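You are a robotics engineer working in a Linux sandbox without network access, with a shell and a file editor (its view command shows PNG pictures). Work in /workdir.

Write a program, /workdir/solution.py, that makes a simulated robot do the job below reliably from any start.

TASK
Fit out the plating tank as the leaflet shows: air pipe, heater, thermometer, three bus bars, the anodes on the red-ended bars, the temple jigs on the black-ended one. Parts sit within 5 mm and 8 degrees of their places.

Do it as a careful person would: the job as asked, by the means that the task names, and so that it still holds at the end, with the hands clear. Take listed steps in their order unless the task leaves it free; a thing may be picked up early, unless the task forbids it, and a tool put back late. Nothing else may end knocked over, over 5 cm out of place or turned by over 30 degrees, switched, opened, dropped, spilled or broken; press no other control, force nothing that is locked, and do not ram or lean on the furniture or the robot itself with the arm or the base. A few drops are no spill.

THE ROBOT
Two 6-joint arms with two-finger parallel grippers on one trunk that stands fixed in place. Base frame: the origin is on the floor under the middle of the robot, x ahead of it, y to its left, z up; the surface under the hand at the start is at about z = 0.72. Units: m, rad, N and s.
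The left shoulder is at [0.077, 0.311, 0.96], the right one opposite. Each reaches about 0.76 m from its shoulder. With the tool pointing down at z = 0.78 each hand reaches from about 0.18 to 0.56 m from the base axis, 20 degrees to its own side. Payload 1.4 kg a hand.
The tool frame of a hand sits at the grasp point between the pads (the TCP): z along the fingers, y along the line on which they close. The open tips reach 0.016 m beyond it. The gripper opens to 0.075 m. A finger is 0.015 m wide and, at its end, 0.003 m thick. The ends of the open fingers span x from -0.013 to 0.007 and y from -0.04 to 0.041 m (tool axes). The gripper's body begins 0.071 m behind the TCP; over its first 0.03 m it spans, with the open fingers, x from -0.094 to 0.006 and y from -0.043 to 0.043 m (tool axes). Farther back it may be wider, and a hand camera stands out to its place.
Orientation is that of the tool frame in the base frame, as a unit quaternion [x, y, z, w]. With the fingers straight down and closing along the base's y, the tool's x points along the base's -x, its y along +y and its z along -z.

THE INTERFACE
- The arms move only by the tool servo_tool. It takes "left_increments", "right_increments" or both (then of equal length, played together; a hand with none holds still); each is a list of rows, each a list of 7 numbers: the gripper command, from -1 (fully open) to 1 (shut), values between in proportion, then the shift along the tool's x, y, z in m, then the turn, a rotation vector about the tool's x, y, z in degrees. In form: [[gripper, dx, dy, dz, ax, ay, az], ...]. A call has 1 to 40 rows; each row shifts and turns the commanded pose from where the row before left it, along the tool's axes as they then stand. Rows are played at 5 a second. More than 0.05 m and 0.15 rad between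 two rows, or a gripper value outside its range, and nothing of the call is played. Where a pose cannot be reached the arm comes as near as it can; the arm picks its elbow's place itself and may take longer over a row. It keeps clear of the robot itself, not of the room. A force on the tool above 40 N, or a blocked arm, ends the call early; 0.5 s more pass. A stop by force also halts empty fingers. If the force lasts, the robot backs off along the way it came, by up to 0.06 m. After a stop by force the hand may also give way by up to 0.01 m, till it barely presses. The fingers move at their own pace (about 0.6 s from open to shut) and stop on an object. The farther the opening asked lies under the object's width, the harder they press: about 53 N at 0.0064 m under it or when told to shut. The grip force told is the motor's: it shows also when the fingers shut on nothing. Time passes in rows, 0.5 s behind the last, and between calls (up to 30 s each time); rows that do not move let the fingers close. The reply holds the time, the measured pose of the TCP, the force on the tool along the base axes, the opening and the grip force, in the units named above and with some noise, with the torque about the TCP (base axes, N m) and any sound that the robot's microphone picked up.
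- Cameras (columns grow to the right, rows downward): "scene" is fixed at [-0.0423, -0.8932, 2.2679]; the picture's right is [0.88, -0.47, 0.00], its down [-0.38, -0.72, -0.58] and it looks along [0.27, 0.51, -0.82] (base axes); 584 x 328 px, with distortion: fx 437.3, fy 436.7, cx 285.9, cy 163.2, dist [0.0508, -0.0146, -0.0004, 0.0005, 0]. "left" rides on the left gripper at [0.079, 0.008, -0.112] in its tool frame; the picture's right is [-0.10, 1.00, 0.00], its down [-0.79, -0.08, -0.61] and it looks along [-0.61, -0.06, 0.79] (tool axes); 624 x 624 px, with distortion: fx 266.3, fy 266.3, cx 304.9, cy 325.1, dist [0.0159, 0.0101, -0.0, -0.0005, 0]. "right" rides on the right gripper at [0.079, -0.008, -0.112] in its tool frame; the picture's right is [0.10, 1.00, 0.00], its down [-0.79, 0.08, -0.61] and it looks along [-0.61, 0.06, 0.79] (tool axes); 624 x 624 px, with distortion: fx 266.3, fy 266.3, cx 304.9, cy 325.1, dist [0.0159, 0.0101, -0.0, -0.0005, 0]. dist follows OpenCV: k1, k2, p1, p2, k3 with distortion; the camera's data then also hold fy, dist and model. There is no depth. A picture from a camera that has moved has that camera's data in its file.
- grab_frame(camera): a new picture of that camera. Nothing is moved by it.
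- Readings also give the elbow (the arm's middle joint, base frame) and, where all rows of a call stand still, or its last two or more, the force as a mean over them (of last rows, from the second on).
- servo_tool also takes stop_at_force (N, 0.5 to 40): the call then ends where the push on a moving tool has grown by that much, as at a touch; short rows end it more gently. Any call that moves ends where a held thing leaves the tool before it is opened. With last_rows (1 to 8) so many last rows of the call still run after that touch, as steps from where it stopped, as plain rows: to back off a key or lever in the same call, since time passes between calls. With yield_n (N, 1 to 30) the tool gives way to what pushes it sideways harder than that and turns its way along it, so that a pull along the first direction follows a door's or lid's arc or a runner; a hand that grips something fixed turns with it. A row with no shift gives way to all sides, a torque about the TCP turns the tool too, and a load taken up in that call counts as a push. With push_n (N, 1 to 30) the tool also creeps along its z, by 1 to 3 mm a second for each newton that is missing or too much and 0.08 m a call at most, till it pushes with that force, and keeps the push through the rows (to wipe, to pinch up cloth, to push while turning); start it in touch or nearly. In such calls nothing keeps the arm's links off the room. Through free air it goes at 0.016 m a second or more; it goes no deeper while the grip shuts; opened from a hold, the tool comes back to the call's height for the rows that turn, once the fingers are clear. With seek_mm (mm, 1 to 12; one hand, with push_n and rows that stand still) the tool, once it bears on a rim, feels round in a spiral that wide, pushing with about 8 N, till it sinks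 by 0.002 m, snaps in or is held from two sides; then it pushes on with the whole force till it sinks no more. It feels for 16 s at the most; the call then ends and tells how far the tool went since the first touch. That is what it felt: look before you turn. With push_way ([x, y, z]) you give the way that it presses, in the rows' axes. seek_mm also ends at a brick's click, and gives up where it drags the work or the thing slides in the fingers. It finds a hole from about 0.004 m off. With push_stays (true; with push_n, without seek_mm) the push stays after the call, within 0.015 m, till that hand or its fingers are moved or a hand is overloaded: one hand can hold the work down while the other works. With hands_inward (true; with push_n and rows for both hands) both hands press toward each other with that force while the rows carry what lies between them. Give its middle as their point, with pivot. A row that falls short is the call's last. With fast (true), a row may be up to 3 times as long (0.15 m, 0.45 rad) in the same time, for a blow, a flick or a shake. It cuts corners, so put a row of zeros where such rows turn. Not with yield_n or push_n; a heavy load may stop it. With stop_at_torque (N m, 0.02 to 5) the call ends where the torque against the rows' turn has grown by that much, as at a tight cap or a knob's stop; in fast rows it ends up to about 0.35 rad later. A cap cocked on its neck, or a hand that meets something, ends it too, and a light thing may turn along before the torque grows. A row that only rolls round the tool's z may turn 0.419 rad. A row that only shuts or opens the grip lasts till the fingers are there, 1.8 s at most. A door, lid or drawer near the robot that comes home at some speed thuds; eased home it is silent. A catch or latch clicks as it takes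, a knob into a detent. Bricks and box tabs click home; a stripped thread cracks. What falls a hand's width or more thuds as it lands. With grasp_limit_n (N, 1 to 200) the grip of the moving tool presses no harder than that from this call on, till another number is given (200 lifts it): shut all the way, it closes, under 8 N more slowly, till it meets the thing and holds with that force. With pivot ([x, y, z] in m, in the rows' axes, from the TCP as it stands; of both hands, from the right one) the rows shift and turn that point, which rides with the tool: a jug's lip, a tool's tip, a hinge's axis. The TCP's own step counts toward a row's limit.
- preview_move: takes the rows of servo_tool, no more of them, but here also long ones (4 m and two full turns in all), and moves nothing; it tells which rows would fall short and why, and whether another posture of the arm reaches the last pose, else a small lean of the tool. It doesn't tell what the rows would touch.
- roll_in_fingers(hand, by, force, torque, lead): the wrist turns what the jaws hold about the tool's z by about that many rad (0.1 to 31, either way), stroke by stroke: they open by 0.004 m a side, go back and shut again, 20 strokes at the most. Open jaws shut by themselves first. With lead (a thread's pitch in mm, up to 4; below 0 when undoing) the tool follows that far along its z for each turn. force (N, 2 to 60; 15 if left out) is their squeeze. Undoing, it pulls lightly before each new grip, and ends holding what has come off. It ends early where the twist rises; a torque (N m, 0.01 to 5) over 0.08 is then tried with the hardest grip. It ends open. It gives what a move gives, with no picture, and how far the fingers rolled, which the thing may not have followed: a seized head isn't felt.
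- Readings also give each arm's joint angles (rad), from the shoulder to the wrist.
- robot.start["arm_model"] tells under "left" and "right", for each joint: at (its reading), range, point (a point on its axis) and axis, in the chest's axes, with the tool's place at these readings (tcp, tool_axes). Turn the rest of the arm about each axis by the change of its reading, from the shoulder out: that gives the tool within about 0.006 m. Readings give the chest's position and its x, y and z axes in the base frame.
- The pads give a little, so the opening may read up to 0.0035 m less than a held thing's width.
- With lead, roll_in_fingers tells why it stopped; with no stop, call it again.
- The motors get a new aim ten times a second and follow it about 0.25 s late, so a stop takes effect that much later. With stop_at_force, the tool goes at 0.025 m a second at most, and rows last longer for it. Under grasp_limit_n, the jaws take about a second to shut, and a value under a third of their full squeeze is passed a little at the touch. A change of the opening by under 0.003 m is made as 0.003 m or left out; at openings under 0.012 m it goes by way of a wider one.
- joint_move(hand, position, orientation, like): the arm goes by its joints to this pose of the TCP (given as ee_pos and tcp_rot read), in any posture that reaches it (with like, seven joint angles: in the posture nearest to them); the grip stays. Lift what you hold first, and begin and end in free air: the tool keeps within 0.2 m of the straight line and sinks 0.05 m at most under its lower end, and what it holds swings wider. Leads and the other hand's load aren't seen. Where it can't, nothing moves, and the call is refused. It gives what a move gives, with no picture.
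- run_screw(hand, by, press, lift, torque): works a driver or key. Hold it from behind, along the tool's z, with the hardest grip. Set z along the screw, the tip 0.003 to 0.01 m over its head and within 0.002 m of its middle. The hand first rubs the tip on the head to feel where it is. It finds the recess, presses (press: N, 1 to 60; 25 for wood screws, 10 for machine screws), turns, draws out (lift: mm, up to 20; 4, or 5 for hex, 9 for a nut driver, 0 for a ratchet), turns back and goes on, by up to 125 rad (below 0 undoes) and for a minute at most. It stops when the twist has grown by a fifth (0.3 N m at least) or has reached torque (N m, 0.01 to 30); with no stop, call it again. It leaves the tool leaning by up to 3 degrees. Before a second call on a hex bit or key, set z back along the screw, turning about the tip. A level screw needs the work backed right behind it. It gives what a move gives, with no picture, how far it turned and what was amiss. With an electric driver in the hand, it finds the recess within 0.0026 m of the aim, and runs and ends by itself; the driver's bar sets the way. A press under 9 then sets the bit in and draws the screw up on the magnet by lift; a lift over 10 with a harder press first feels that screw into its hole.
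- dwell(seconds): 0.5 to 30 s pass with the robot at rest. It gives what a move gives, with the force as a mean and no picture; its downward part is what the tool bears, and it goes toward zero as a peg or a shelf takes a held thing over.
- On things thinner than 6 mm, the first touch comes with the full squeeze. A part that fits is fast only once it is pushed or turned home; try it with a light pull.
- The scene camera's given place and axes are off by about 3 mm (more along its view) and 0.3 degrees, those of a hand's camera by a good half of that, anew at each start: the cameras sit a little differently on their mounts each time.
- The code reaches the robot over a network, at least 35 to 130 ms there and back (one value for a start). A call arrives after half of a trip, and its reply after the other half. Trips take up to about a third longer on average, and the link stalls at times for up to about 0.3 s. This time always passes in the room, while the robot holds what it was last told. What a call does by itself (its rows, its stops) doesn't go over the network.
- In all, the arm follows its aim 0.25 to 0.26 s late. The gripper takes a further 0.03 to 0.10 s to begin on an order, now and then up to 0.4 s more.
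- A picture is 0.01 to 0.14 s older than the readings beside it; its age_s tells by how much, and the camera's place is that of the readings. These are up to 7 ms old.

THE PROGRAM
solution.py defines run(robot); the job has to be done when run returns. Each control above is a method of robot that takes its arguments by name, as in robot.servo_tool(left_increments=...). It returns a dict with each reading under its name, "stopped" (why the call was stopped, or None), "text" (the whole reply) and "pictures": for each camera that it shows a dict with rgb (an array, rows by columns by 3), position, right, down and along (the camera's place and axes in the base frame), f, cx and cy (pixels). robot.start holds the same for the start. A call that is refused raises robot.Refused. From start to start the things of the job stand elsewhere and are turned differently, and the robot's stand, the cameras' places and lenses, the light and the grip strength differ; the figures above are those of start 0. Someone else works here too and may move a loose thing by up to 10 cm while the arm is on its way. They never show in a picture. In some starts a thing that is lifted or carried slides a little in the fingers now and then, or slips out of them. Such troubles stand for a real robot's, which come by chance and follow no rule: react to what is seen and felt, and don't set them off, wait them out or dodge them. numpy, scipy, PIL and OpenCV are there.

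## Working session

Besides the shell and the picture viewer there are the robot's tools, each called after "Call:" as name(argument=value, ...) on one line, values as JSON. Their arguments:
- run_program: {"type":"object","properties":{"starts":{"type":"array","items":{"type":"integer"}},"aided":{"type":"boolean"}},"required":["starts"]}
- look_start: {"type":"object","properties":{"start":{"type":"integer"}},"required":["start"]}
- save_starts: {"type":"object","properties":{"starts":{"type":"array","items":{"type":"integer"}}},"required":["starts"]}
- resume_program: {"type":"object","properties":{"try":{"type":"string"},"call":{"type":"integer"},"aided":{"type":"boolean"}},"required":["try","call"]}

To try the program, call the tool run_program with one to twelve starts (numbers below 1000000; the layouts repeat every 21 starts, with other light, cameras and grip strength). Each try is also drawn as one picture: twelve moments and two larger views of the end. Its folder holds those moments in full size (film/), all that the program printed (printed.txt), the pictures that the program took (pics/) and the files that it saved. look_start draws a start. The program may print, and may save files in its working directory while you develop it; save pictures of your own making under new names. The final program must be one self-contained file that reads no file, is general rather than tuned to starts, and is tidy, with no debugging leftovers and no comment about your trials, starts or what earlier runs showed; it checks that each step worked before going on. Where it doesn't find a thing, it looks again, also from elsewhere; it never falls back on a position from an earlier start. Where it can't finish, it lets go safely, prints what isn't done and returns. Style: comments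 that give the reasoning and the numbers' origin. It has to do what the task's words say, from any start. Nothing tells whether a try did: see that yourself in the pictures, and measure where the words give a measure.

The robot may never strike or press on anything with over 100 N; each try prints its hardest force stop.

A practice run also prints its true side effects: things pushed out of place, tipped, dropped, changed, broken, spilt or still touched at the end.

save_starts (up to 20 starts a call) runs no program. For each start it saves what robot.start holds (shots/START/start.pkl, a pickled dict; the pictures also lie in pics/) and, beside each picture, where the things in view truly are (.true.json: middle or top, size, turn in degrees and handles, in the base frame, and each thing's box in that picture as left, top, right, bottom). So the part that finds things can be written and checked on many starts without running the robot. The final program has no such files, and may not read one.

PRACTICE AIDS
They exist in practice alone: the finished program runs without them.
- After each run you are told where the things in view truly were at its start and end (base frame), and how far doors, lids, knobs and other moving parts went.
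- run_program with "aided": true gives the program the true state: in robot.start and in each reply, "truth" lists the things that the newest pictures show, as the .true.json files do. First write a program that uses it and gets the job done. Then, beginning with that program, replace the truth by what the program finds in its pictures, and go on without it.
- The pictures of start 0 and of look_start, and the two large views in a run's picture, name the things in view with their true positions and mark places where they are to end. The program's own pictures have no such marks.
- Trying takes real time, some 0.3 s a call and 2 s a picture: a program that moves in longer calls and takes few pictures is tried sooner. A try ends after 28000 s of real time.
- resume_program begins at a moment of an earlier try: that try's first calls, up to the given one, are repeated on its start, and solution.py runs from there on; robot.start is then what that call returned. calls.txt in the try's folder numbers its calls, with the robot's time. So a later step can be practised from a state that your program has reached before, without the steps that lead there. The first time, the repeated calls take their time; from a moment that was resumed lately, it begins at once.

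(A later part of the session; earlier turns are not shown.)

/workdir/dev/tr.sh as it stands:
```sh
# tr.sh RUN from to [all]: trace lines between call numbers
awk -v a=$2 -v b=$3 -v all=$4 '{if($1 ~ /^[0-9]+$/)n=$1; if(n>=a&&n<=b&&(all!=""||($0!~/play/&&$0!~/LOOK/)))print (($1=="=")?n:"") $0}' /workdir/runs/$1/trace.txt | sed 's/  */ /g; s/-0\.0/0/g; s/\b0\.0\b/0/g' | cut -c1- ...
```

```bash
cd /workdir && wc -l src/*.py && cat src/80_job.py
```

```text
  224 src/10_geometry.py
  126 src/20_models.py
   67 src/25_kinds.py
  234 src/30_vision.py
   72 src/40_linkage.py
  171 src/50_belief.py
  164 src/55_arm.py
  312 src/60_scene.py
   81 src/65_hunt.py
  121 src/70_planner.py
  364 src/80_job.py
 1936 total
# -------------------------------------------------------------------- the job

PARKED = {"left": hand_at((320, 420, 1030), 0, 15), "right": hand_at((320, -420, 1030), 0, 15)}
LOOKOUTS = {"left": [hand_at((370, 220, 1050), 0, 12), hand_at((430, 100, 1030), -25, 25),
                     hand_at((370, 330, 1050), -15, 12)],
            "right": [hand_at((370, -250, 1050), 0, 12), hand_at((430, -130, 1020), 25, 25),
                      hand_at((370, -380, 1050), 10, 12)]}
HOVER = 0.93  # a hand this high clears everything on the table by 30 mm

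# A part, its seat, a name for the step, and free seats where it can wait for a new grip.
Step = collections.namedtuple("Step", "part seat name spare_seats", defaults=[()])


class Job:
    def __init__(self, robot):
        self.belief = Belief()
        self.arms = self.left, self.right = [Arm(robot, self.belief, side) for side in ("left", "right")]
        self.scene = Scene(self.belief, self.arms)
        self.planner = Planner(self.scene)
        self.busy = self.left  # the arm that moved last
        self.view, self.supports = None, {}  # the last picture, and the share of each fixture's edges found in it
        self.needed = SEEN  # a fixture with a lower share is looked for afresh

    # -- looking

    def look(self, arm, without=None):
        """Take a picture and measure what it shows, but for a part that is to be measured by itself."""
        self.view = arm.picture()
        self.supports = self.scene.anchor(self.view, arm.camera, (arm.held, without))

    def lookouts(self):
        """Look from one lookout after the other, with each hand in turn and the busy one first."""
        for number, arm in itertools.product(range(3), sorted(self.arms, key=lambda arm: arm is not self.busy)):
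            self.travel(arm, LOOKOUTS[arm.side][number])
            self.look(arm)
            yield number, arm

    def survey(self):
        """Find everything. Two pictures with each hand also teach the belief that arm's errors."""
        scene = self.scene
        near = {self.left: [scene.tank, scene.anode_stand, scene.holder],
                self.right: [scene.tank, scene.rest, scene.jig_stand, scene.pipe]}
        for number, arm in self.lookouts():
            for thing in scene.fixtures + [scene.pipe]:
                if thing.lost and (number or thing in near[arm]):
                    scene.search_table(self.view, arm.camera, thing)
            if scene.rest.located and scene.bars[0].shape is BAR:
                scene.tell_bars_apart(self.view, arm.camera)
            if number and arm is self.right and all(t.located and t.shape is not BAR for t in scene.things):
                return
        raise Stuck("not to be made out: " + ", ".join(t.name for t in scene.things if t.lost or t.shape is BAR))

    def find_fixture(self, fixture):
        expected = fixture.pose
        for _, arm in self.lookouts():
            self.scene.search_table(self.view, arm.camera, fixture)
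            if fixture.located:
                if distance(fixture.pose, expected) < 5 * MM:  # a false alarm: the view at work must be a poor one
                    self.needed -= 0.1
                return
        raise Stuck("the %s is not to be seen" % fixture.name)

    def vantages(self, spot):
        """Hand poses from which a camera looks steeply down on the spot, from three sides with each hand."""
        for arm in sorted(self.arms, key=lambda arm: arm is not self.busy):
            shoulder, way = arm.linkage.base[:2], spot[:2] - arm.linkage.base[:2]
            point = shoulder + unit(way) * min(np.linalg.norm(way), 0.5)
            for roll in (-75, 0, 75) if np.linalg.norm(way) < 0.7 else ():
                yield arm, hand_at((*point / MM, HOVER / MM + 10), np.degrees(np.arctan2(*way[::-1])), 20) @ turn("z", roll)

    def find_part(self, step):
        """Look from several sides for a part that has fallen or is not where it was."""
        hunt = Hunt(self.scene, step.part, [step.seat, *self.free_seats(step)])
        for arm, tool in self.vantages(hunt.spot):
            arm.grip = -1.0
            self.travel(arm, tool)
            self.look(arm)
            hunt.add(self.view, arm.camera)
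        if not (hunt.search(0.1, SEEN) or hunt.search(0.22, SEEN - 0.06)):
            raise Stuck("the %s is not to be seen" % step.part.name)

    def check_source(self, arm, part):
        """Look at a part that is about to be taken."""
        expected, fixture = part.pose, part.parent
        self.look(arm, part)
        if not self.scene.observe_resting(self.view, arm.camera, part):
            fixture_gone = fixture in self.scene.fixtures and self.supports.get(fixture, 0) < self.needed
            (fixture if fixture_gone else part).lost = True
            raise Trouble("the %s is not where it was" % part.name)
        if distance(part.pose, expected) > 12 * MM or angle_between(part.pose, expected) > 8:
            raise Trouble("the %s has been moved" % part.name)

    def check_hold(self, arm):
        """Look at the part in the hand, which may have slid or fallen out."""
        part, expected = arm.held, arm.held.value
        self.look(arm)
        if arm.opening < 2:
            raise Trouble("the %s has fallen out of the hand" % part.name)
        if not self.scene.observe_held(self.view, arm):
            raise Trouble("the %s cannot be made out in the hand" % part.name)
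        if distance(part.value, expected) > 6 * MM or angle_between(part.value, expected) > 5:
            raise Trouble("the %s has slid in the fingers" % part.name)

    def check_seat(self, arm, seat):
        """Look at the part in the hand and at where it is going."""
        expected = seat.pose
        self.check_hold(arm)
        if self.supports.get(seat.fixture, 1) < self.needed:
            seat.fixture.lost = True
            raise Trouble("the %s is not where it was" % seat.fixture.name)
        if distance(seat.pose, expected) > 12 * MM:
            raise Trouble("the %s has been moved" % seat.fixture.name)

    # -- moving

    def travel(self, arm, goal):
        """Through free air, with the other hand out of the way."""
        other = self.left if arm is self.right else self.right
        if goal is not PARKED[arm.side] and distance(other.hand.pose, PARKED[other.side]) > 40 * MM:
            self.travel(other, PARKED[other.side])
        self.busy = arm
        if not arm.in_step:
            arm.get_in_step()
        arm.go(self.planner.route(arm, goal))

    def withdraw(self, arm):
        """Straight up, until the hand and its load are above the rest or the arm's reach ends."""
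        if arm.held and arm.opening < 2:  # shut fingers: the part has fallen out
            arm.held.hand_to(self.scene.table)
            arm.held.lost, arm.held = True, None
        here = arm.hand.pose
        lowest = apply(arm.held.pose, arm.held.shape.corners)[:, 2].min() if arm.held else here[2, 3] - 0.06
        heights = [h for h in range(8, int((0.865 - lowest) / MM), 4) if arm.links.margin(raised(here, h)) > 3 * MM]
        if heights:
            arm.creep(here, raised(here, heights[-1]), arm.FINGERTIPS, 10)

    # -- one part

    def close_on(self, part, plan):
        arm, kind = plan.arm, part.kind

        def grasp(height=0):
            return raised(part.pose @ turn("x", plan.skew) @ plan.grip, height)

        arm.grip = 1 - kind.opening / 37.5
        self.travel(arm, grasp(max(45, (HOVER - grasp()[2, 3]) / MM)))
        self.check_source(arm, part)
        arm.go([grasp(38)])
        self.check_source(arm, part)
        free = arm.creep(grasp(38), grasp(), arm.FINGERTIPS, 5)
        self.check_source(arm, part)
        if free:
            arm.settle(grasp(), arm.FINGERTIPS, 1.5)
        elif distance(arm.hand.pose, grasp()) > 5 * MM:
            raise Trouble("something is in the fingers' way")
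        arm.open_to(0)
        if not kind.width - 3.5 < arm.opening < kind.width + 1.5:
            arm.open_to(kind.opening)
            raise Trouble("the fingers did not close on the %s" % part.name)

    def pick(self, part, plan):
        arm, kind = plan.arm, part.kind
        self.close_on(part, plan)
        self.scene.take(arm, part, plan)
        self.check_hold(arm)
        poses, steps = self.planner.way_out(part, part)
        way = [M @ inv(part.value) for M in poses]
        for start, end, step in zip(way, way[1:], steps):
            if not arm.creep(start, end, apply(part.value, kind.tips), step):
                break
        arm.links.shake(size=2)
        part.loosen(slack(0.5, 0.2, 0.5, 0.5, 1, 0.5), inv(part.value))
        self.check_hold(arm)
        if distance(arm.hand.pose, way[-1]) > 15 * MM:
            raise Trouble("the %s does not come free" % part.name)

    def lower(self, plan, passed):
        """Bring the part down into its seat, with a look at each stop. The stops are noted in passed."""
        arm, seat, part = plan.arm, plan.seat, plan.arm.held
        kind, last = part.kind, len(part.kind.way_in) - 1

        def tool(stop):
            # The way starts 12 mm early, for the trims to settle, and ends a little below the seat.
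            extra = {-1: 12, last: -1.5}.get(stop, 0)
            return raised(poses_in(seat, kind, plan.lean)[max(stop, 0)] @ inv(part.value), extra)

        self.travel(arm, tool(-1))
        part.loosen(slack(0.3, 0.1, 0.3, 0.3, 0.5, 0.3), inv(part.value))
        for stop in range(last + 1):
            self.check_seat(arm, seat)
            passed.append(arm.hand.pose)
            if not arm.creep(tool(stop - 1), tool(stop), apply(part.value, kind.tips), kind.way_in[stop][3]):
                break
        self.check_seat(arm, seat)
        seated = apply(poses_in(seat, kind, plan.lean)[last], kind.tips)
        if (apply(part.pose, kind.tips) - seated)[:, 2].max() > 3.5 * MM:
            raise Trouble("the %s is held up on its way in" % part.name)

    def put(self, plan):
        arm, seat, part, passed = plan.arm, plan.seat, plan.arm.held, []
        try:
            self.lower(plan, passed)
        except Trouble:
            for tool in passed[:0:-1]:  # back out the way it came in
                if arm.opening > 2 and tool[2, 3] > arm.hand.pose[2, 3] + 2 * MM:
                    arm.creep(arm.hand.pose, tool, apply(part.value, part.kind.tips), 8)
            raise
        arm.open_to(part.kind.opening)
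        self.scene.leave(arm, seat)
        arm.creep(arm.hand.pose, raised(arm.hand.pose, 36), arm.FINGERTIPS, 12)
        self.look(arm, part)
        part.lost = not self.scene.observe_resting(self.view, arm.camera, part)

    def make_room(self, step):
        """A bar sticks out of the tank by 26 mm, and a stand may be closer than that: draw it away.

        The soft arm gives up to 25 mm before a loaded stand slides, so each pull is longer than the last."""
        scene, tank = self.scene, self.scene.tank.pose
        for stand, way in itertools.product((scene.anode_stand, scene.jig_stand), (18, 26, 34, 42)):
            if clearance([(step.part.shape, step.seat.pose)], [(stand.shape, stand.pose)]) < 3 * MM:
                pull = pose(p=way * MM * tank[:3, 0] * np.sign((inv(tank) @ stand.pose)[0, 3]))
                plan = self.planner.transfer(stand, Seat(scene.table, 0, 0, 0, pull @ stand.pose), stand)
                if plan:
                    self.close_on(stand, plan)
                    arm = plan.arm
                    arm.play([arm.aim_at(raised(pull @ arm.hand.pose, 5))], 4)  # lifting eases the friction
                    arm.play([arm.aim_at(arm.hand.pose)], 4)
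                    arm.open_to(stand.kind.opening)
                    self.withdraw(arm)
                    stand.lost = True
                    self.find_fixture(stand)

    def free_seats(self, step):
        """The seats where this part could wait for a new grip."""
        part = step.part
        return [seat for seat in (*step.spare_seats, part.home) if not part.sits_in(seat)
                and clearance([(part.shape, raised(seat.pose, 2))], self.scene.shapes([part])) > -2 * MM]

    def plan(self, step):
        """Straight to the seat, unless it is clearly easier by way of a free place, with a new grip there."""
        part, transfer = step.part, self.planner.transfer
        direct = transfer(part, step.seat, part)
        options = [(direct.cost, direct)] if direct else []
        for seat in self.free_seats(step):
            legs = transfer(part, seat, part), transfer(part, step.seat, seat)
            if all(legs):
                options.append((max(leg.cost for leg in legs) + 2, legs[0]))
        if not options:
            part.lost = True  # it may have been measured wrongly
            raise Trouble("no hand reaches with the %s" % part.name)
        return min(options, key=lambda option: option[0])[1]

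    def replan(self, step, goal):
        """For a part that is in the hand already: on to its goal if that is still in reach."""
        part, goals = step.part, [goal, *self.free_seats(step)]
        # A part that has slid toward the fingertips goes back for a new grip, if that is the shorter way.
        if distance(inv(part.value), inv(self.busy.first_hold)) > 6 * MM:
            if distance(part.pose, part.seat.pose) < distance(part.pose, goal.pose):
                goals.insert(0, part.seat)
        for seat in goals:
            plan = self.planner.transfer(part, seat)
            if plan:
                return plan
        raise Stuck("the %s cannot be set down as it is held" % part.name)

    def install(self, step):
        """Bring a part to its seat, taking up again from wherever something went wrong."""
        part, plan, self.needed = step.part, None, SEEN
        for _ in range(12):
            try:
                for fixture in self.scene.fixtures:
                    if fixture.lost:
                        self.find_fixture(fixture)
                if part.lost:
                    self.find_part(step)
                if part.sits_in(step.seat):
                    return
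                if self.busy.held:
                    plan = self.replan(step, plan.seat)
                else:
                    self.make_room(step)
                    plan = self.plan(step)
                    self.pick(part, plan)
                self.put(plan)
            except Trouble as trouble:
                print("Trying again: %s." % trouble)
            self.withdraw(self.busy)
        raise Stuck("the %s would not go into its place" % part.name)

    # -- the whole

    def steps(self):
        """The leaflet's steps in order. Places are in the tank's frame, from the leaflet's plan view."""
        scene, tank = self.scene, self.scene.tank
        far, near, black = sorted(scene.bars, key=lambda bar: bar.shape is BLACK_BAR)
        # The far anodes go first, so that no hand has to reach over a hung one. Only the left
        # hand may reach the anodes' stand and only the right one their places: they can
        # change hands at the near left place, which is filled last.
        places = [(far, 50, "far right"), (far, -50, "far left"), (near, 50, "near right"), (near, -50, "near left")]
        return [Step(scene.pipe, Seat(tank, 0, 0, 7.8), "air pipe"),
                Step(scene.heater, Seat(tank, -111, 26, 118), "heater"),
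                Step(scene.thermometer, Seat(tank, 111, 26, 118), "thermometer"),
                Step(far, Seat(tank, 0, 48, 117.7), "far red bar"),
                Step(black, Seat(tank, 0, 0, 117.7), "black bar"),
                Step(near, Seat(tank, 0, -48, 117.7), "near red bar"),
                *[Step(anode, BarSeat(tank, bar, u), name + " anode", (BarSeat(tank, near, -50),))
                  for anode, (bar, u, name) in zip(scene.anodes, places)],
                Step(scene.jigs[0], BarSeat(tank, black, 60), "right jig"),
                Step(scene.jigs[1], BarSeat(tank, black, -60), "left jig")]

    def audit(self, steps):
        """Look these steps over from both sides, and mend them: a later one may have knocked a part out of place."""
        seen = set()
        for arm in self.arms:
            self.travel(arm, LOOKOUTS[arm.side][1])
            self.look(arm)
            seen |= {step for step in steps if self.scene.observe_resting(self.view, arm.camera, step.part)}
        for step in steps:
            step.part.lost = step not in seen
            self.install(step)

    def fit_out(self):
        self.survey()
        pipe, *steps = self.steps()
        rods, bars, hooks = steps[:2], steps[2:5], steps[5:]
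        for step in [pipe] + rods + bars:
            self.install(step)
        self.audit(bars)  # while nothing hangs on them yet
        for step in hooks:
            self.install(step)
        self.audit(rods + hooks)

    def let_go(self, arm):
        """Put the part back where it came from; failing that, lower it until it rests on something."""
        plan = self.planner.transfer(arm.held, arm.held.seat)
        with contextlib.suppress(Trouble):
            if plan:
                self.put(plan)
        if arm.held:
            part, here = arm.held, arm.hand.pose
            height = apply(part.pose, part.shape.corners)[:, 2].min() - TABLE
            arm.creep(here, raised(here, -height / MM), arm.FINGERTIPS, 5)
            arm.open_to(part.kind.opening)
            part.hand_to(self.scene.table)
            arm.held = None
        self.withdraw(arm)

    def finish(self):
        """Empty and park the hands, and say what is left to do."""
        if self.busy.held:
            self.let_go(self.busy)
        with contextlib.suppress(Trouble):
            self.travel(self.busy, PARKED[self.busy.side])
        left_over = [step.name for step in self.steps() if not step.part.sits_in(step.seat)]
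        print("Not done: %s." % ", ".join(left_over) if left_over else "The tank is fitted out.")


def run(robot):
    job = Job(robot)
    try:
        job.fit_out()
    except (Stuck, Trouble, robot.Refused) as reason:
        print("Giving up: %s." % reason)
    job.finish()
```

```bash
cd /workdir && cat src/60_scene.py src/65_hunt.py
```

```text
# ------------------------------------------------------------ what stands where

ANYWHERE = slack(150, 150, 0.3, 0.1, 0.1, 30)
ASTRAY = slack(6, 6, 6, 8, 5, 5)  # a part that has missed its seat
FEWEST_SAMPLES = 20
# A thing that is where the fit puts it shows about 0.75 of its edges. Chance gives 0.25,
# and a fit that has slid along the thing's own long edges up to 0.6.
SEEN, SURE = 0.45, 0.62


class Thing(Frame):
    def __init__(self, table, name, shape):
        super().__init__(table.belief, table, np.eye(4), ANYWHERE)
        self.name, self.shape, self.lost = name, shape, True

    @property
    def located(self):
        return not self.lost and self.parent.located


class Part(Thing):
    """A thing that the hands move. Its home is where it is kept beforehand, its seat where it last rested."""

    def __init__(self, table, name, shape, home=None):
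        super().__init__(table, name, shape)
        self.kind, self.home, self.seat = KINDS[name], home, None
        if home:
            self.rest_in(home)

    def rest_in(self, seat):
        self.assume(seat.fixture, seat.local @ turn("x", self.kind.hang), self.kind.play)
        self.seat, self.lost = seat, False

    @property
    def astray(self):
        """Whether it lies anyhow, rather than more or less in the seat where it last rested."""
        return distance(self.pose, self.seat.pose) > 8 * MM or angle_between(self.pose, self.seat.pose) > 15

    def sits_in(self, seat):
        """The task allows 5 mm and 8 degrees; some of that is kept back for errors of measurement.

        Each end is judged by itself: a bar that is perched on one wall is 6 mm high there."""
        resting, ends = seat.pose @ turn("x", self.kind.hang), self.kind.tips * [1, 1, 0]
        along, across, up = np.abs(apply(inv(resting) @ self.pose, ends) - ends).max(0) / MM
        return (self.located and self.parent is seat.fixture and along < 4.5 and np.hypot(across, up) < 3.5
                and angle_between(self.pose, resting) < 7)


class Seat:
    """A place for a part on a fixture, in mm from the fixture's origin or from another one."""

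    def __init__(self, fixture, u, v, z, origin=np.eye(4)):
        self.fixture, self.u, self.v, self.z, self.origin = fixture, u, v, z, origin

    @property
    def local(self):
        return self.origin @ shift(self.u, self.v, self.z)

    @property
    def pose(self):
        return self.fixture.pose @ self.local


class BarSeat(Seat):
    """A hook's place on a bus bar in the tank. The bar has some play in its notches."""

    def __init__(self, tank, bar, u):
        super().__init__(tank, u, 0, 125.7)
        self.bar = bar

    @property
    def local(self):
        u, v, _ = apply(self.bar.value, (self.u * MM, 0, 7.7 * MM)) / MM
        return shift((u + self.u) / 2, v, self.z)


class Scene:
    """The things on the table, and the means to find and measure them in pictures."""

    def __init__(self, belief, arms):
        self.belief, self.arms = belief, arms
        self.table = table = Frame(belief, None, np.eye(4), np.zeros(6))
        self.tank = Thing(table, "tank", TANK)
        self.anode_stand = Part(table, "anode stand", ANODE_STAND)
        self.jig_stand = Part(table, "jig stand", JIG_STAND)
        self.holder = Thing(table, "heater holder", HOLDER)
        self.rest = Thing(table, "bar rest", BAR_REST)
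        self.pipe = Part(table, "air pipe", PIPE)
        self.heater = Part(table, "heater", HEATER, Seat(self.holder, -25, 0, 103.7))
        self.thermometer = Part(table, "thermometer", THERMOMETER, Seat(self.holder, 25, 0, 103.7))
        self.bars = [Part(table, "bus bar", BAR, Seat(self.rest, 0, v, 20)) for v in (30, 0, -30)]
        self.anodes = [Part(table, "anode", ANODE, Seat(self.anode_stand, u, v, 117.7))
                       for v in (-35, 35) for u in (37, -37)]
        self.jigs = [Part(table, "jig", JIG, Seat(self.jig_stand, 0, v, 117.7)) for v in (-35, 35)]
        self.fixtures = [self.tank, self.anode_stand, self.jig_stand, self.holder, self.rest]
        self.things = [frame for frame in belief.frames if isinstance(frame, Thing)]

    def load_of(self, fixture):
        return [t for t in self.things if t.parent is fixture and not t.lost]

    def shapes(self, without=()):
        return [(t.shape, t.pose) for t in self.things if t.located and t not in without]

    def jostle(self, fixture):
        """Nothing is screwed down: a touch may shift a fixture a little, and its load within its play."""
        if fixture is not self.table:
            fixture.loosen(slack(0.6, 0.6, 0, 0, 0, 0.3))
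            for part in self.load_of(fixture):
                part.loosen(0.25 * part.kind.play)

    def take(self, arm, part, plan):
        """The closing pads square a part up and centre it. That also tells where the camera sits on the hand."""
        fixture, part.value = part.parent, part.value @ turn("x", plan.skew)
        part.hand_to(arm.hand)
        part.loosen(slack(0.5, 3, 0.5, 1.5, 1, 1.5), inv(part.value))
        across, point = part.value[1, :3], plan.grip[:3, 3]
        J = np.r_[across, np.cross(point, across)][None] @ part.relative_to(arm.hand)
        self.belief.update(J, self.belief.spread(J), -apply(part.value, point)[1:2], (0.3 * MM) ** 2)
        arm.held, arm.first_hold = part, part.value
        self.jostle(fixture)

    def leave(self, arm, seat):
        self.jostle(seat.fixture)
        arm.held.rest_in(seat)
        arm.held = None
        arm.links.shake(size=2)

    # -- measuring

    def edges(self, view, camera, things):
        """For each of these things, the edge samples that the camera should see."""
        view.pose = camera.pose
        shapes, arms = {t: (t.shape, t.pose) for t in self.things if t.located}, [arm.shapes() for arm in self.arms]
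        return {t: view.visible([(t.shape, t.pose)], sum(arms, [shapes[o] for o in shapes if o is not t]))
                for t in things}

    def hits(self, view, camera, things):
        return view.hits(np.vstack(list(self.edges(view, camera, things).values())))

    def support(self, view, camera, things):
        """The share of their edges that the picture shows; 0 if too few are in sight to tell."""
        hits = self.hits(view, camera, things)
        return hits.mean() if len(hits) >= FEWEST_SAMPLES else 0.0

    def agreement(self, view, camera):
        """How many more edge samples of the whole scene the picture shows than chance would.

        Taken over everything, a thing gains nothing by borrowing the edges of what it hides."""
        return (self.hits(view, camera, [t for t in self.things if t.located]) - 0.35).sum()

    def spread(self, camera, things):
        """How the things' poses against the camera hang on the belief's errors, and their covariance.

        The added slack stands for the errors of the models themselves."""
        J = np.vstack([t.relative_to(camera) for t in things])
        return J, self.belief.spread(J) + np.diag(np.tile(slack(0.15, 0.15, 0.15, 0.07, 0.07, 0.07), len(things)) ** 2)

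    def in_sight(self, view, camera, things):
        """Those of the things that show, the best seen first; their samples; their poses."""
        groups = self.edges(view, camera, things)
        things = sorted((t for t in things if len(groups[t]) >= FEWEST_SAMPLES), key=lambda t: -len(groups[t]))
        return things, [groups[t] for t in things], np.array([t.pose for t in things])

    def observe(self, view, camera, things, within=np.inf):
        """Fit the things to a picture, all at once, and correct the belief by those that fit."""
        things, groups, frames = self.in_sight(view, camera, things)
        if not things:
            return
        # First guesses move them all as one, since it is the camera that is least sure.
        before, (J, spread) = self.belief.save(), self.spread(camera, things)
        fits = [view.fit(groups, frames, spread, spread[:, :6] @ np.linalg.solve(spread[:6, :6], guess), scale)
                for guess, scale in view.fine_guesses(np.vstack(groups), frames[0], spread[:6, :6], within)]
        x, _, groups = max(fits, key=lambda fit: view.hits(np.vstack(fit[2])).mean()
                           - 0.003 * fit[0] @ np.linalg.solve(spread, fit[0]))
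        # From there other edges may be in sight, so the fit that counts starts afresh.
        # It is repeated without any thing that then proves doubtful.
        trusted = [t for t, samples in zip(things, groups) if view.hits(samples).mean() > SEEN - 0.1]
        while trusted:
            rows = np.repeat([t in trusted for t in things], 6)
            self.belief.update(J[rows], spread[rows][:, rows], x[rows], spread[rows][:, rows])
            shown, groups, frames = self.in_sight(view, camera, trusted)
            if shown:
                J_there, spread_there = self.spread(camera, shown)
                more, narrowed, groups = view.fit(groups, frames, spread_there, np.zeros(len(J_there)), 1)
                shown = [t for t, samples in zip(shown, groups) if view.hits(samples).mean() > SEEN]
            if len(shown) == len(trusted):
                self.belief.update(J_there, spread_there, more, narrowed)
                return
            self.belief.restore(before)
            trusted = shown

    def observe_loose(self, view, camera, part, likely, unlikely):
        """Measure a part that has most likely kept its place. False if it should show and does not.

        likely and unlikely are (change to the belief, share of the part's edges that it has to
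        win): a freer fit always wins some from grain and model errors. The unlikely change
        is tried only if the part's fit is poor without it."""
        def outcome(change, share):
            self.belief.restore(before)
            change()
            self.observe(view, camera, [part])
            merit = self.agreement(view, camera) - share * (count + 100)
            return merit, self.hits(view, camera, [part]), self.belief.save()

        before, count = self.belief.save(), len(self.hits(view, camera, [part]))
        if count < 2 * FEWEST_SAMPLES:  # it is behind something
            return True
        best = max((outcome(*option) for option in [(lambda: None, 0), *likely]), key=lambda result: result[0])
        if best[1].sum() < SURE * len(best[1]):
            best = max(best, outcome(*unlikely), key=lambda result: result[0])
        self.belief.restore(best[2])
        return best[1].sum() > (SEEN - 0.1) * len(best[1])

    def observe_resting(self, view, camera, part):
        """Distant pictures may have led the fit astray, so it is also tried afresh from the seat."""
        return self.observe_loose(view, camera, part, [(lambda: part.rest_in(part.seat), 0.02)],
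                                  (lambda: part.loosen(ASTRAY), 0.1))

    def observe_held(self, view, arm):
        """A part that slips sinks between the pads; one that touches something swings about them."""
        part, tool = arm.held, inv(arm.held.value)
        likely = [(lambda: part.loosen(slack(0.5, 0.5, 9, 1, 1, 0.3), pose(p=tool[:3, 3])), 0.07),
                  (lambda: part.loosen(slack(0.7, 0.1, 0.7, 0.3, 4, 0.3), tool), 0.06)]
        return self.observe_loose(view, arm.camera, part, likely,
                                  (lambda: part.loosen(slack(7, 0.2, 7, 1, 8, 1), tool), 0.13))

    def tell_bars_apart(self, view, camera):
        """The bar with the least red end caps is the black one."""
        caps = np.array([(s * x, 0, 9.4) for s in (-1, 1) for x in range(140, 157, 4)]) * MM
        blinds = self.shapes(self.bars) + [s for arm in self.arms for s in arm.shapes()]
        view.pose = camera.pose
        colours = [view.colours(apply(bar.pose, caps), blinds) for bar in self.bars]
        if min(map(len, colours)) >= 4:
            redness = [np.median(c[:, 0] / c.sum(1)) for c in colours]
            if sorted(redness)[1] > min(redness) + 0.1:
                for bar, value in zip(self.bars, redness):
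                    bar.shape = BLACK_BAR if value == min(redness) else RED_BAR

    def anchor(self, view, camera, without):
        """Measure all that is in sight, and follow what was moved.

        Returns, for the things on the table that show well, the share of their edges that were found."""
        self.observe(view, camera, [t for t in self.things if t.located and t not in without])
        supports = {}
        for thing in self.load_of(self.table):
            hits = self.hits(view, camera, [thing] + self.load_of(thing))
            if len(hits) > 3 * FEWEST_SAMPLES:
                supports[thing] = self.follow(view, camera, thing, hits.mean())
        return supports

    # -- finding

    def follow(self, view, camera, thing, support):
        """If its fit is doubtful, take a clearly better one nearby or up to 10 cm away."""
        needed, last = max(SEEN, support) + 0.1, thing.pose
        around = [last @ shift(x, y) for x in (-80, 0, 80) for y in (-80, 0, 80)]
        for seeds, cell in (([last], slack(12, 12, 0.1, 0.1, 0.1, 4)), (around, slack(24, 24, 0.1, 0.1, 0.1, 12))):
            if support < SURE:
                support = self.search(view, camera, thing, seeds, cell, max(needed, support + 0.02)) or support
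        return support

    def search(self, view, camera, thing, seeds, cell, needed):
        """Look for a thing standing on the table, in cells of this spread round the seed poses.

        Returns the share of its edges that were found, or None if that is less than needed."""
        before, was_lost, group = self.belief.save(), thing.lost, [thing] + self.load_of(thing)
        view.pose = camera.pose
        others = self.shapes(group)
        blinds = others + [s for arm in self.arms for s in arm.shapes()]
        layout = [(t.shape, inv(thing.pose) @ t.pose) for t in group]
        candidates = []
        for seed in seeds:
            if not view.inside(view.project(apply(seed, thing.shape.corners))).any():
                continue
            samples = view.visible([(shape, seed @ M) for shape, M in layout], blinds)
            if len(samples) > 3 * FEWEST_SAMPLES:
                guesses = view.guesses(samples, seed, np.diag(cell ** 2), 2 if len(seeds) > 1 else 5, 1500)
                candidates += [(score * len(samples) ** 0.25, seed @ screw(x)) for score, x, _ in guesses]
        tried, best = [], (0, before)
        for _, M in sorted(candidates, key=lambda candidate: -candidate[0]):
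            if len(tried) == 6 or best[0] > 0.75:
                break
            if any(distance(M, other) < 8 * MM and angle_between(M, other) < 6 for other in tried):
                continue
            if clearance([(thing.shape, M)], others) < -8 * MM:
                continue
            tried.append(M)
            thing.assume(self.table, on_table(*M[:2, 3], yaw_of(M)), ANYWHERE)
            thing.lost = False
            self.observe(view, camera, group, within=5)
            # A few edges that peep out from behind something else prove little.
            hits = self.hits(view, camera, group)
            alone = len(view.visible([(t.shape, t.pose) for t in group]))
            support = hits.sum() / max(len(hits), 0.6 * alone, 4 * FEWEST_SAMPLES)
            best = max(best, (support, self.belief.save()), key=lambda result: result[0])
            self.belief.restore(before)
        found = best[0] >= needed
        self.belief.restore(best[1] if found else before)
        thing.lost = was_lost and not found
        if found and isinstance(thing, Part):
            thing.seat = thing.home = Seat(self.table, 0, 0, 0, thing.value)
        return best[0] if found else None

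    def search_table(self, view, camera, thing):
        """Anywhere within reach, turned up to 50 degrees either way from facing the robot."""
        seeds = [on_table(x, y, yaw) for x in (0.36, 0.48, 0.6) for y in np.arange(-0.54, 0.45, 0.12)
                 for yaw in (-123, -90, -57)]
        view.pose = camera.pose
        seeds = [M for M in seeds if view.inside(view.project(apply(M, [thing.shape.centre])))[0]]
        support = self.search(view, camera, thing, seeds, slack(36, 36, 0.1, 0.1, 0.1, 10), 0.5)
        if support and support < 0.75:
            self.search(view, camera, thing, [thing.pose], slack(12, 12, 0.1, 0.1, 0.1, 4), support + 0.03)
# ------------------------------------------------------ finding a fallen part

class Hunt:
    """Looks for a part in any attitude, in several pictures of the spot where it was lost.

    Only edges that no known thing accounts for are counted. Poses are kept in the frame of
    the nearest fixture, since that is what each camera has just been measured against."""

    LEVELS = 2, 13, 122  # mm: the table; floors and base plates; rims, rails and bars

    def __init__(self, scene, part, seats):
        self.scene, self.part, self.shape, self.seats, self.views = scene, part, part.shape, seats, []
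        self.spot = apply(part.pose, part.shape.centre)
        self.fixture = min(scene.fixtures, key=lambda f: f.shape.depth(apply(inv(f.pose), [self.spot]))[0])
        self.last = inv(self.fixture.pose) @ part.pose
        self.random = np.random.default_rng(0)

    def local(self, shapes):
        return [(shape, inv(self.fixture.pose) @ M) for shape, M in shapes]

    def add(self, view, camera):
        scene = self.scene
        view.pose = inv(self.fixture.pose) @ camera.pose
        things, arms = self.local(scene.shapes()), self.local(sum((arm.shapes() for arm in scene.arms), []))
        view.forget(view.visible(things + arms))
        self.views.append((view, things + arms))

    def seeds(self):
        """Attitudes at each level. Whatever topples does so about its long axis x, and only then turns far."""
        for roll, yaw, level in itertools.product(range(-105, 106, 15), range(-180, 180, 15), self.LEVELS):
            if abs(roll) >= 60 or abs(yaw) <= 45:
                M = turn("z", yaw_of(self.last) + yaw) @ turn("x", roll)
                middle = apply(self.last, self.shape.centre) - apply(M, self.shape.centre)
                yield pose(p=(*middle[:2], level * MM - apply(M, self.shape.corners)[:, 2].min())) @ M

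    def shown(self, M, blinds=True):
        """For each picture, the part's edge samples in it. Edges that fall together count once."""
        for view, others in self.views:
            samples = view.visible([(self.shape, M)], others if blinds else ())
            cells = np.round(view.outline(samples)[1] / 2.5) @ [1, 1000]
            yield view, samples[np.sort(np.unique(cells, return_index=True)[1])]

    def best_of(self, M, poses, blur, blinds=True):
        """Of these poses near M, the one whose edges the pictures show best, with its score."""
        total = np.zeros(len(poses))
        for view, samples in self.shown(M, blinds):
            if len(samples):
                local = moved(samples[::len(samples) // 60 + 1], inv(M))
                total += len(samples) * view.scores(local, poses, view.response(blur))
        return total.max(), poses[total.argmax()]

    def hits(self, M):
        return np.concatenate([view.hits(samples) for view, samples in self.shown(M)])

    def likeliest(self, radius):
        """The best pose: from a coarse grid first, then from ever finer random tries round the best ones."""
        line = np.arange(-radius, radius, 7 * MM)
        shifts = np.array([pose(p=(x, y, 0)) for x in line for y in line if np.hypot(x, y) < radius])
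        seated = [inv(self.fixture.pose) @ seat.pose @ turn("x", self.part.kind.hang) for seat in self.seats]
        best = [self.best_of(M, shifts @ M, 4, False) for M in self.seeds()]
        middle, things = pose(p=self.shape.centre), self.local(self.scene.shapes() + [(FURNITURE, np.eye(4))])
        best += [(np.inf, self.best_of(M, shifts @ M, 3)[1]) for M in seated]
        for keep, size in ((80, 4), (40, 3), (20, 2), (12, 2), (8, 1.3), (5, 0.8), (5, 0.5)):
            spread = size * MM * np.r_[1, 1, 1, np.ones(3) / self.shape.size]
            tries = middle @ screw(spread * self.random.normal(size=(800, 6))) @ inv(middle)
            resting = (M for _, M in sorted(best, key=lambda b: -b[0])  # on something, and not in it
                       if abs(clearance([(self.shape, M)], things)) < (3 + 2 * size) * MM)
            best = [self.best_of(M, M @ tries, max(size, 1)) for M in [*itertools.islice(resting, keep), *seated]]
        return max((M for _, M in best), key=lambda M: (self.hits(M) - 0.4).sum())

    def search(self, radius, needed):
        """Whether that share of the part's edges was found that near the spot. If so, the belief is told."""
        part, M = self.part, self.likeliest(radius)
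        hits = self.hits(M)
        if hits.sum() < needed * max(len(hits), 4 * FEWEST_SAMPLES):
            return False
        part.assume(self.fixture, M, slack(1.5, 1.5, 1.5, 2, 2, 2))
        part.seat, part.lost = min(self.seats, key=lambda seat: distance(seat.pose, part.pose)), False
        if not part.astray:
            part.hand_to(part.seat.fixture)
        return True
```

```bash
cd /workdir && bash dev/tr.sh 026_start58 170 336 | cut -c1-220
```

```text
173 = heater 0.63 seat[-0.2 0.3 -0.2][0.6 -0.3 -0.3] sd[0.3 0.4 0.2] grip[-0.7 -0.8 -0.4][0.7 -0.7 0.2] true[1.0 0.5 -0.3] tilt 1
180 = heater 0.52 seat[-0.2 0.2 0][-0.1 -0.4 0] sd[0.4 0.4 0.2] grip[-1.6 0 34.0][2.0 -0.6 0.1] true[1.2 0.5 -0.5] tilt 0
183 PICK thermometer right az 110 tilt 40 lean 0
187 = thermometer 0.63 grip[-2.7 -2.3 86.7][0.3 0.2 0.3] true[2.1 -0.2 1.8] tilt 0
190 = thermometer 0.72 grip[-2.5 -2.0 37.1][-0.6 -0.2 0.2] true[1.3 -0.7 2.0] tilt 0
200 = thermometer 0.68 grip[-1.1 0.2 0.5][0.7 0.4 -0.1] true[1.4 -0.7 1.9] tilt 0
204 = thermometer 0.56 grip[0.3 -0.5 -1.6][0.8 0 -0.1] true[1.9 -0.4 1.6] tilt 0
221 = thermometer 0.66 grip[0 -0.4 5.1][0.6 0.8 -0.2] true[1.8 -0.1 1.3] tilt 1
221 SAY Trying again: the thermometer has slid in the fingers.
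225 PUT thermometer heater holder u 25 v 0 lean 0
228 = thermometer 0.75 seat[-3.3 -3.6 121.2][-0.1 0.1 0.3] sd[0.5 0.9 0.4] grip[0 -0.4 5.2][0.5 0.8 -0.2] true[2.4 -0.1 1.9] tilt 1
235 = thermometer 0.71 seat[-1.1 -1.0 106.7][-0.6 -0.1 0.1] sd[0.4 0.9 0.4] grip[0 -0.3 5.2][0.5 0.8 -0.2] true[2.4 0.3 1.4] tilt 1
243 = thermometer 0.71 seat[1.1 1.5 91.2][-0.9 0.1 -0.2] sd[0.4 0.8 0.3] grip[0 -0.3 5.2][0.6 0.8 -0.2] true[2.5 -0.7 2.0] tilt 1
252 = thermometer 0.73 seat[-1.0 -0.1 75.7][-0.6 0.1 0.1] sd[0.4 0.8 0.3] grip[0 -0.3 5.2][0.6 0.8 -0.2] true[1.6 -0.1 1.4] tilt 1
264 = thermometer 0.55 seat[-0.9 1.1 0.5][-0.3 0.2 0.1] sd[0.3 0.8 0.3] grip[0 -0.3 5.2][0.6 0.8 -0.2] true[1.5 -0.7 1.7] tilt 1
271 = thermometer 0.55 seat[-0.2 0.1 0.1][-0.2 -0.5 0] sd[0.4 0.8 0.3] grip[-0.4 0.9 40.4][0.5 1.3 -0.2] true[2.9 0.7 2.0] tilt 0
275 PICK thermometer right az 110 tilt 40 lean 0
278 = thermometer 0.61 grip[-0.6 -0.9 87.5][0.2 0.3 0.1] true[2.8 0.4 2.0] tilt 0
281 = thermometer 0.62 grip[-0.6 -2.0 36.9][-0.2 -0.3 0.2] true[2.8 0.3 1.8] tilt 0
291 = thermometer 0.62 grip[-2.0 -0.2 0.1][1.1 0.5 0.2] true[2.8 0.4 1.8] tilt 0
299 = thermometer 0.57 grip[1.0 -1.9 -2.4][0.4 -0.6 0] true[1.7 -0.6 1.8] tilt 1
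308 SAY Trying again: the thermometer has fallen out of the hand.
313 FIND thermometer
334 SAY Giving up: the thermometer is not to be seen.
335 SAY Not done: thermometer, far red bar, black bar, near red bar, far right anode, far left anode, near right anode, near left anode, right jig, left jig.
END
SCORE air pipe[0.3 -0.8 -0.1] y0 t0 | heater[0 -0.4 0] y-1 t0 | thermometer[-386.9 -164.8 -12.3] y11 t0 | far red bar[-16.1 -196.5 -97.7] y0 t0 | black bar[-16.1 -148.5 -97.7] y0 t0 | near r
336 SAY worst 420.7 mm; moved plati 0/0, jig s 0/0, heate 1/0; calls 336
```

```bash
cd /workdir && ls runs/026_start58/look | tail -12; cat dev/t45.py; grep -n "HUNT" runs/026_start58/trace.txt; bash dev/tr.sh 026_start58 296 336 all | cut -c1-250
```

```text
0271.jpg
0278.jpg
0281.jpg
0291.jpg
0299.jpg
0308.jpg
0317.jpg
0320.jpg
0323.jpg
0328.jpg
0331.jpg
0334.jpg
# offline hunts: python3 dev/t45.py RUN [n...]
import sys,time,re;sys.path.insert(0,'/workdir/dev')
from snap import *
def hunts(name):
    L=open('/workdir/runs/%s/trace.txt'%name).read().split('\n');out=[]
    for i,l in enumerate(L):
        m=re.match(r'(\d+) HUNT (\d+)',l)
        if m:
            looks=[];fell=''
            for k in L[i+1:]:
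                if re.match(r'\d+ (FOUND|FELL|GONE|SAY|PICK|HUNT|END)',k):
                    fell=next((x for x in L[L.index(k,i):][:2] if ' FELL ' in x),'');break
                q=re.match(r'\s+(\d+) LOOK',k)
                if q:looks.append(int(q[1]))
            out.append((int(m[1]),int(m[2]),looks,fell))
    return out
def build(R,idx,looks):
    hunt=None;T=[]
    for n in looks:
        j,arm=R.at(n);part=j.belief.frames[idx]
        if j.scene.pipe.home is None:j.scene.pipe.home=Seat(j.scene.table,0,0,0,on_table(.1,-.4,-90))
        step=[s for s in j.steps() if s.part is part][0]
        if hunt is None:hunt=Hunt(j.scene,part,[step.seat,*j.free_seats(step)])
        j.scene.anchor(j.view,arm.camera,(None,None));hunt.add(j.view,arm.camera);T+=R.truth(n)
    known=[apply(t.pose,t.shape.centre) for t in j.scene.things if t.located and t.name==part.name and t is not part]
    T=[t for t in T if part.name in t['name'] and 'stand' not in t['name'] and 'holder' not in t['name'] and all(np.linalg.norm(k-t['centre'])>.008 for k in known)]
    return j,step,hunt,T
def picture(hunt,M,path='/workdir/v/a.png'):
    ims=[]
    for view,others in hunt.views:
        s=2;im=cv2.resize((255*(view.rgb[...,::-1]/255)**.6).astype(np.uint8),None,fx=s,fy=s,interpolation=cv2.INTER_CUBIC)
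        smp=view.visible([(hunt.shape,M)],others)
        if len(smp):
            _,xy,n=view.outline(smp)
            for p,h in zip(xy,view.hits(smp)):cv2.circle(im,tuple(np.round(((p+.5)*s-.5)*16).astype(int)),14,(0,255,0) if h>.4 else (0,0,255),-1,cv2.LINE_AA,4)
        c=(view.project(apply(M,[hunt.shape.centre]))[0]*s).astype(int).clip(220,1248-220)
        ims.append(np.ascontiguousarray(im[c[1]-220:c[1]+220,c[0]-220:c[0]+220][::-1,::-1]))
    sheet(path,ims,3)
if __name__=='__main__':
  for name in sys.argv[1].split(','):
    R=Run(name);only=list(map(int,sys.argv[2:]))
    for n,idx,looks,fell in hunts(name):
        if only and n not in only or not looks or not(only or fell):continue
        j,step,hunt,T=build(R,idx,looks);t0=time.time();M=hunt.likeliest(.1);h=hunt.hits(M);part=step.part
        W=hunt.fixture.pose@M;c=apply(W,part.shape.centre-[0,0,.003*(part.name in('heater','thermometer'))])
        t=min(T,key=lambda t:np.linalg.norm(c-t['centre'])) if T else None
        txt='%s %d %s views %d: sup %.2f/%d %.0fs at %s tilt %.0f'%(name,n,part.name,len(looks),h.mean(),len(h),time.time()-t0,f1(M[:3,3]/MM,0),np.degrees(np.arccos(M[2,2].clip(-1,1))))
        if t:txt+=' | err %s true tilt %d'%(f1((t['centre']-c)/MM,0),t['tilt'])
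        hunt.likeliest=lambda r:M
        if h.mean()>SEEN and hunt.search(.1,SEEN) and not part.sits_in(step.seat):
            t0=time.time()
            try:
                p=j.plan(step);z=p.grip[:3,2];txt+=' | PLAN %s%s az %.0f tilt %.0f off %s c %.1f%s'%('astray ' if part.astray else '',p.arm.side[0],np.degrees(np.arctan2(z[1],z[0])),np.degrees(np.arccos(-z[2])),f1((p.grip[:3,3]-part.kind.point)/MM,0),p.cost,'' if p.seat is step.seat else ' via')
            except Trouble:txt+=' | NO PLAN'+('' if j.planner.escape(part)[1] else ' (caught)')
            txt+=' %.0fs'%(time.time()-t0)
        print(txt,flush=True)
        if only:picture(hunt,M)
 296 r play1 at [385 185 858] miss [-1.7 -1.4 -1.9] [0.2 -0.4 0.1] trim [-1.4 -1.8 -0.3] F [2 3 1] w 42.6 
 297 r play2 at [385 185 858] miss [-1.8 -1.7 -2.1] [0.2 -0.3 0.1] trim [-1.4 -1.8 -0.3] F [-4 -7 -0] w 25.5 
 299 LOOK r anode 0.65 heate 0.79
299 = thermometer 0.57 grip[1.0 -1.9 -2.4][0.4 -0.6 0] true[1.7 -0.6 1.8] tilt 1
 300 r play1 at [384 184 859] miss [-1.3 -1.2 -2.0] [-0.2 0 0.1] trim [-0.6 -1.5 0.5] F [7 10 -1] w 25.5 
 301 r play1 at [384 184 862] miss [-1.0 -1.3 -1.1] [-0.1 -0.1 0] trim [-0.1 -0.9 1.3] F [1 2 -4] w 25.5 
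 302 r play1 at [384 184 865] miss [-0.8 -1.5 -1.4] [-0.3 0 -0.1] trim [0.2 -0.3 1.7] F [1 1 -5] w 25.5 
 303 r play1 at [385 184 874] miss [-0.4 -1.2 -0.6] [-0.5 0.2 0] trim [0.5 0.5 2.3] F [0 1 -3] w 25.5 
 304 r play1 at [385 184 882] miss [-0.5 -0.6 -0.8] [-0.5 0.2 0] trim [0.8 1.3 2.6] F [1 1 -4] w 25.5 
 305 r play1 at [385 184 889] miss [0 0 0] [0 0 0] trim [1.1 1.9 2.9] F [1 2 -0] w 0 stopped in row 1 (right hand): the held thing left the tool; the commanded pose is now the measured one 
 306 r play1 at [386 184 892] miss [1.1 0 3.8] [0 0 -0.1] trim [0.8 1.3 2.6] F [-2 -3 -3] w 0 
 308 LOOK r anode 0.65 heate 0.76
308 SAY Trying again: the thermometer has fallen out of the hand.
 309 r play1 at [386 184 902] miss [0.8 0.5 0.7] [-0.1 0.2 -0.3] trim [0.8 1.3 1.4] F [-0 0 -4] w 0 
 310 r play1 at [386 183 910] miss [0.5 -0.2 0.1] [-0.1 0.3 -0.3] trim [0.5 1.1 1.1] F [0 0 -4] w 0 
 311 r play1 at [386 184 920] miss [1.0 1.0 0.8] [0 0.2 -0.3] trim [0.3 1.2 1.1] F [1 1 -4] w 0 
 312 r play1 at [386 182 927] miss [0.4 -1.1 -0.2] [-0.1 0.2 -0.4] trim [-0.1 0.9 0.8] F [0 -0 -4] w 0 
 313 r play1 at [386 183 937] miss [0.1 0 0.8] [0.1 0.2 -0.2] trim [-0.3 1.3 0.8] F [1 1 -4] w 0 
313 FIND thermometer
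 315 r play36 at [343 126 950] miss [-0.9 -0.2 -1.8] [0 0.2 -0.4] trim [0 0 0] F [4 6 1] w 74.9 
 317 LOOK r anode 0.77 heate 0.70 bar r 0.72
 318 r play31 at [342 125 950] miss [-1.1 0.4 -0.3] [0.2 0.1 0.2] trim [0 0 0] F [-2 -2 0] w 74.9 
 320 LOOK r tank 0.63 anode 0.69 heate 0.67 bar r 0.78
 321 r play31 at [345 121 946] miss [-0.8 -1.1 -2.0] [-0.4 0 0.5] trim [0 0 0] F [6 8 1] w 74.9 
 323 LOOK r tank 0.71 anode 0.68 heate 0.76 bar r 0.76
 325 r play42 at [321 -426 1033] miss [0.4 0.6 -0.8] [0.5 0.1 -0.1] trim [0 0 0] F [6 -1 2] w 74.9 
 326 l play39 at [391 176 928] miss [0.6 2.6 -3.6] [0.6 -0.1 0.1] trim [0 0 0] F [1 1 2] w 74.9 
 328 LOOK l tank 0.72 anode 0.63 heate 0.69 bar r 0.80
 329 l play30 at [394 178 931] miss [1.8 2.4 -3.3] [0.2 0 0.6] trim [0 0 0] F [-3 2 -1] w 74.9 
 331 LOOK l tank 0.66 anode 0.67 jig s 0.61 heate 0.61 bar r 0.60
 332 l play30 at [396 178 930] miss [0.7 2.9 -3.5] [0.1 -0.4 0.4] trim [0 0 0] F [6 -2 1] w 74.9 
 334 LOOK l tank 0.67 anode 0.66 heate 0.72 bar r 0.61
334 SAY Giving up: the thermometer is not to be seen.
 335 l play22 at [325 416 1024] miss [1.8 2.6 -2.3] [0.4 -0.4 0.1] trim [0 0 0] F [-1 -0 -3] w 74.9 
335 SAY Not done: thermometer, far red bar, black bar, near red bar, far right anode, far left anode, near right anode, near left anode, right jig, left jig.
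END
SCORE air pipe[0.3 -0.8 -0.1] y0 t0 | heater[0 -0.4 0] y-1 t0 | thermometer[-386.9 -164.8 -12.3] y11 t0 | far red bar[-16.1 -196.5 -97.7] y0 t0 | black bar[-16.1 -148.5 -97.7] y0 t0 | near r
336 SAY worst 420.7 mm; moved plati 0/0, jig s 0/0, heate 1/0; calls 336
```

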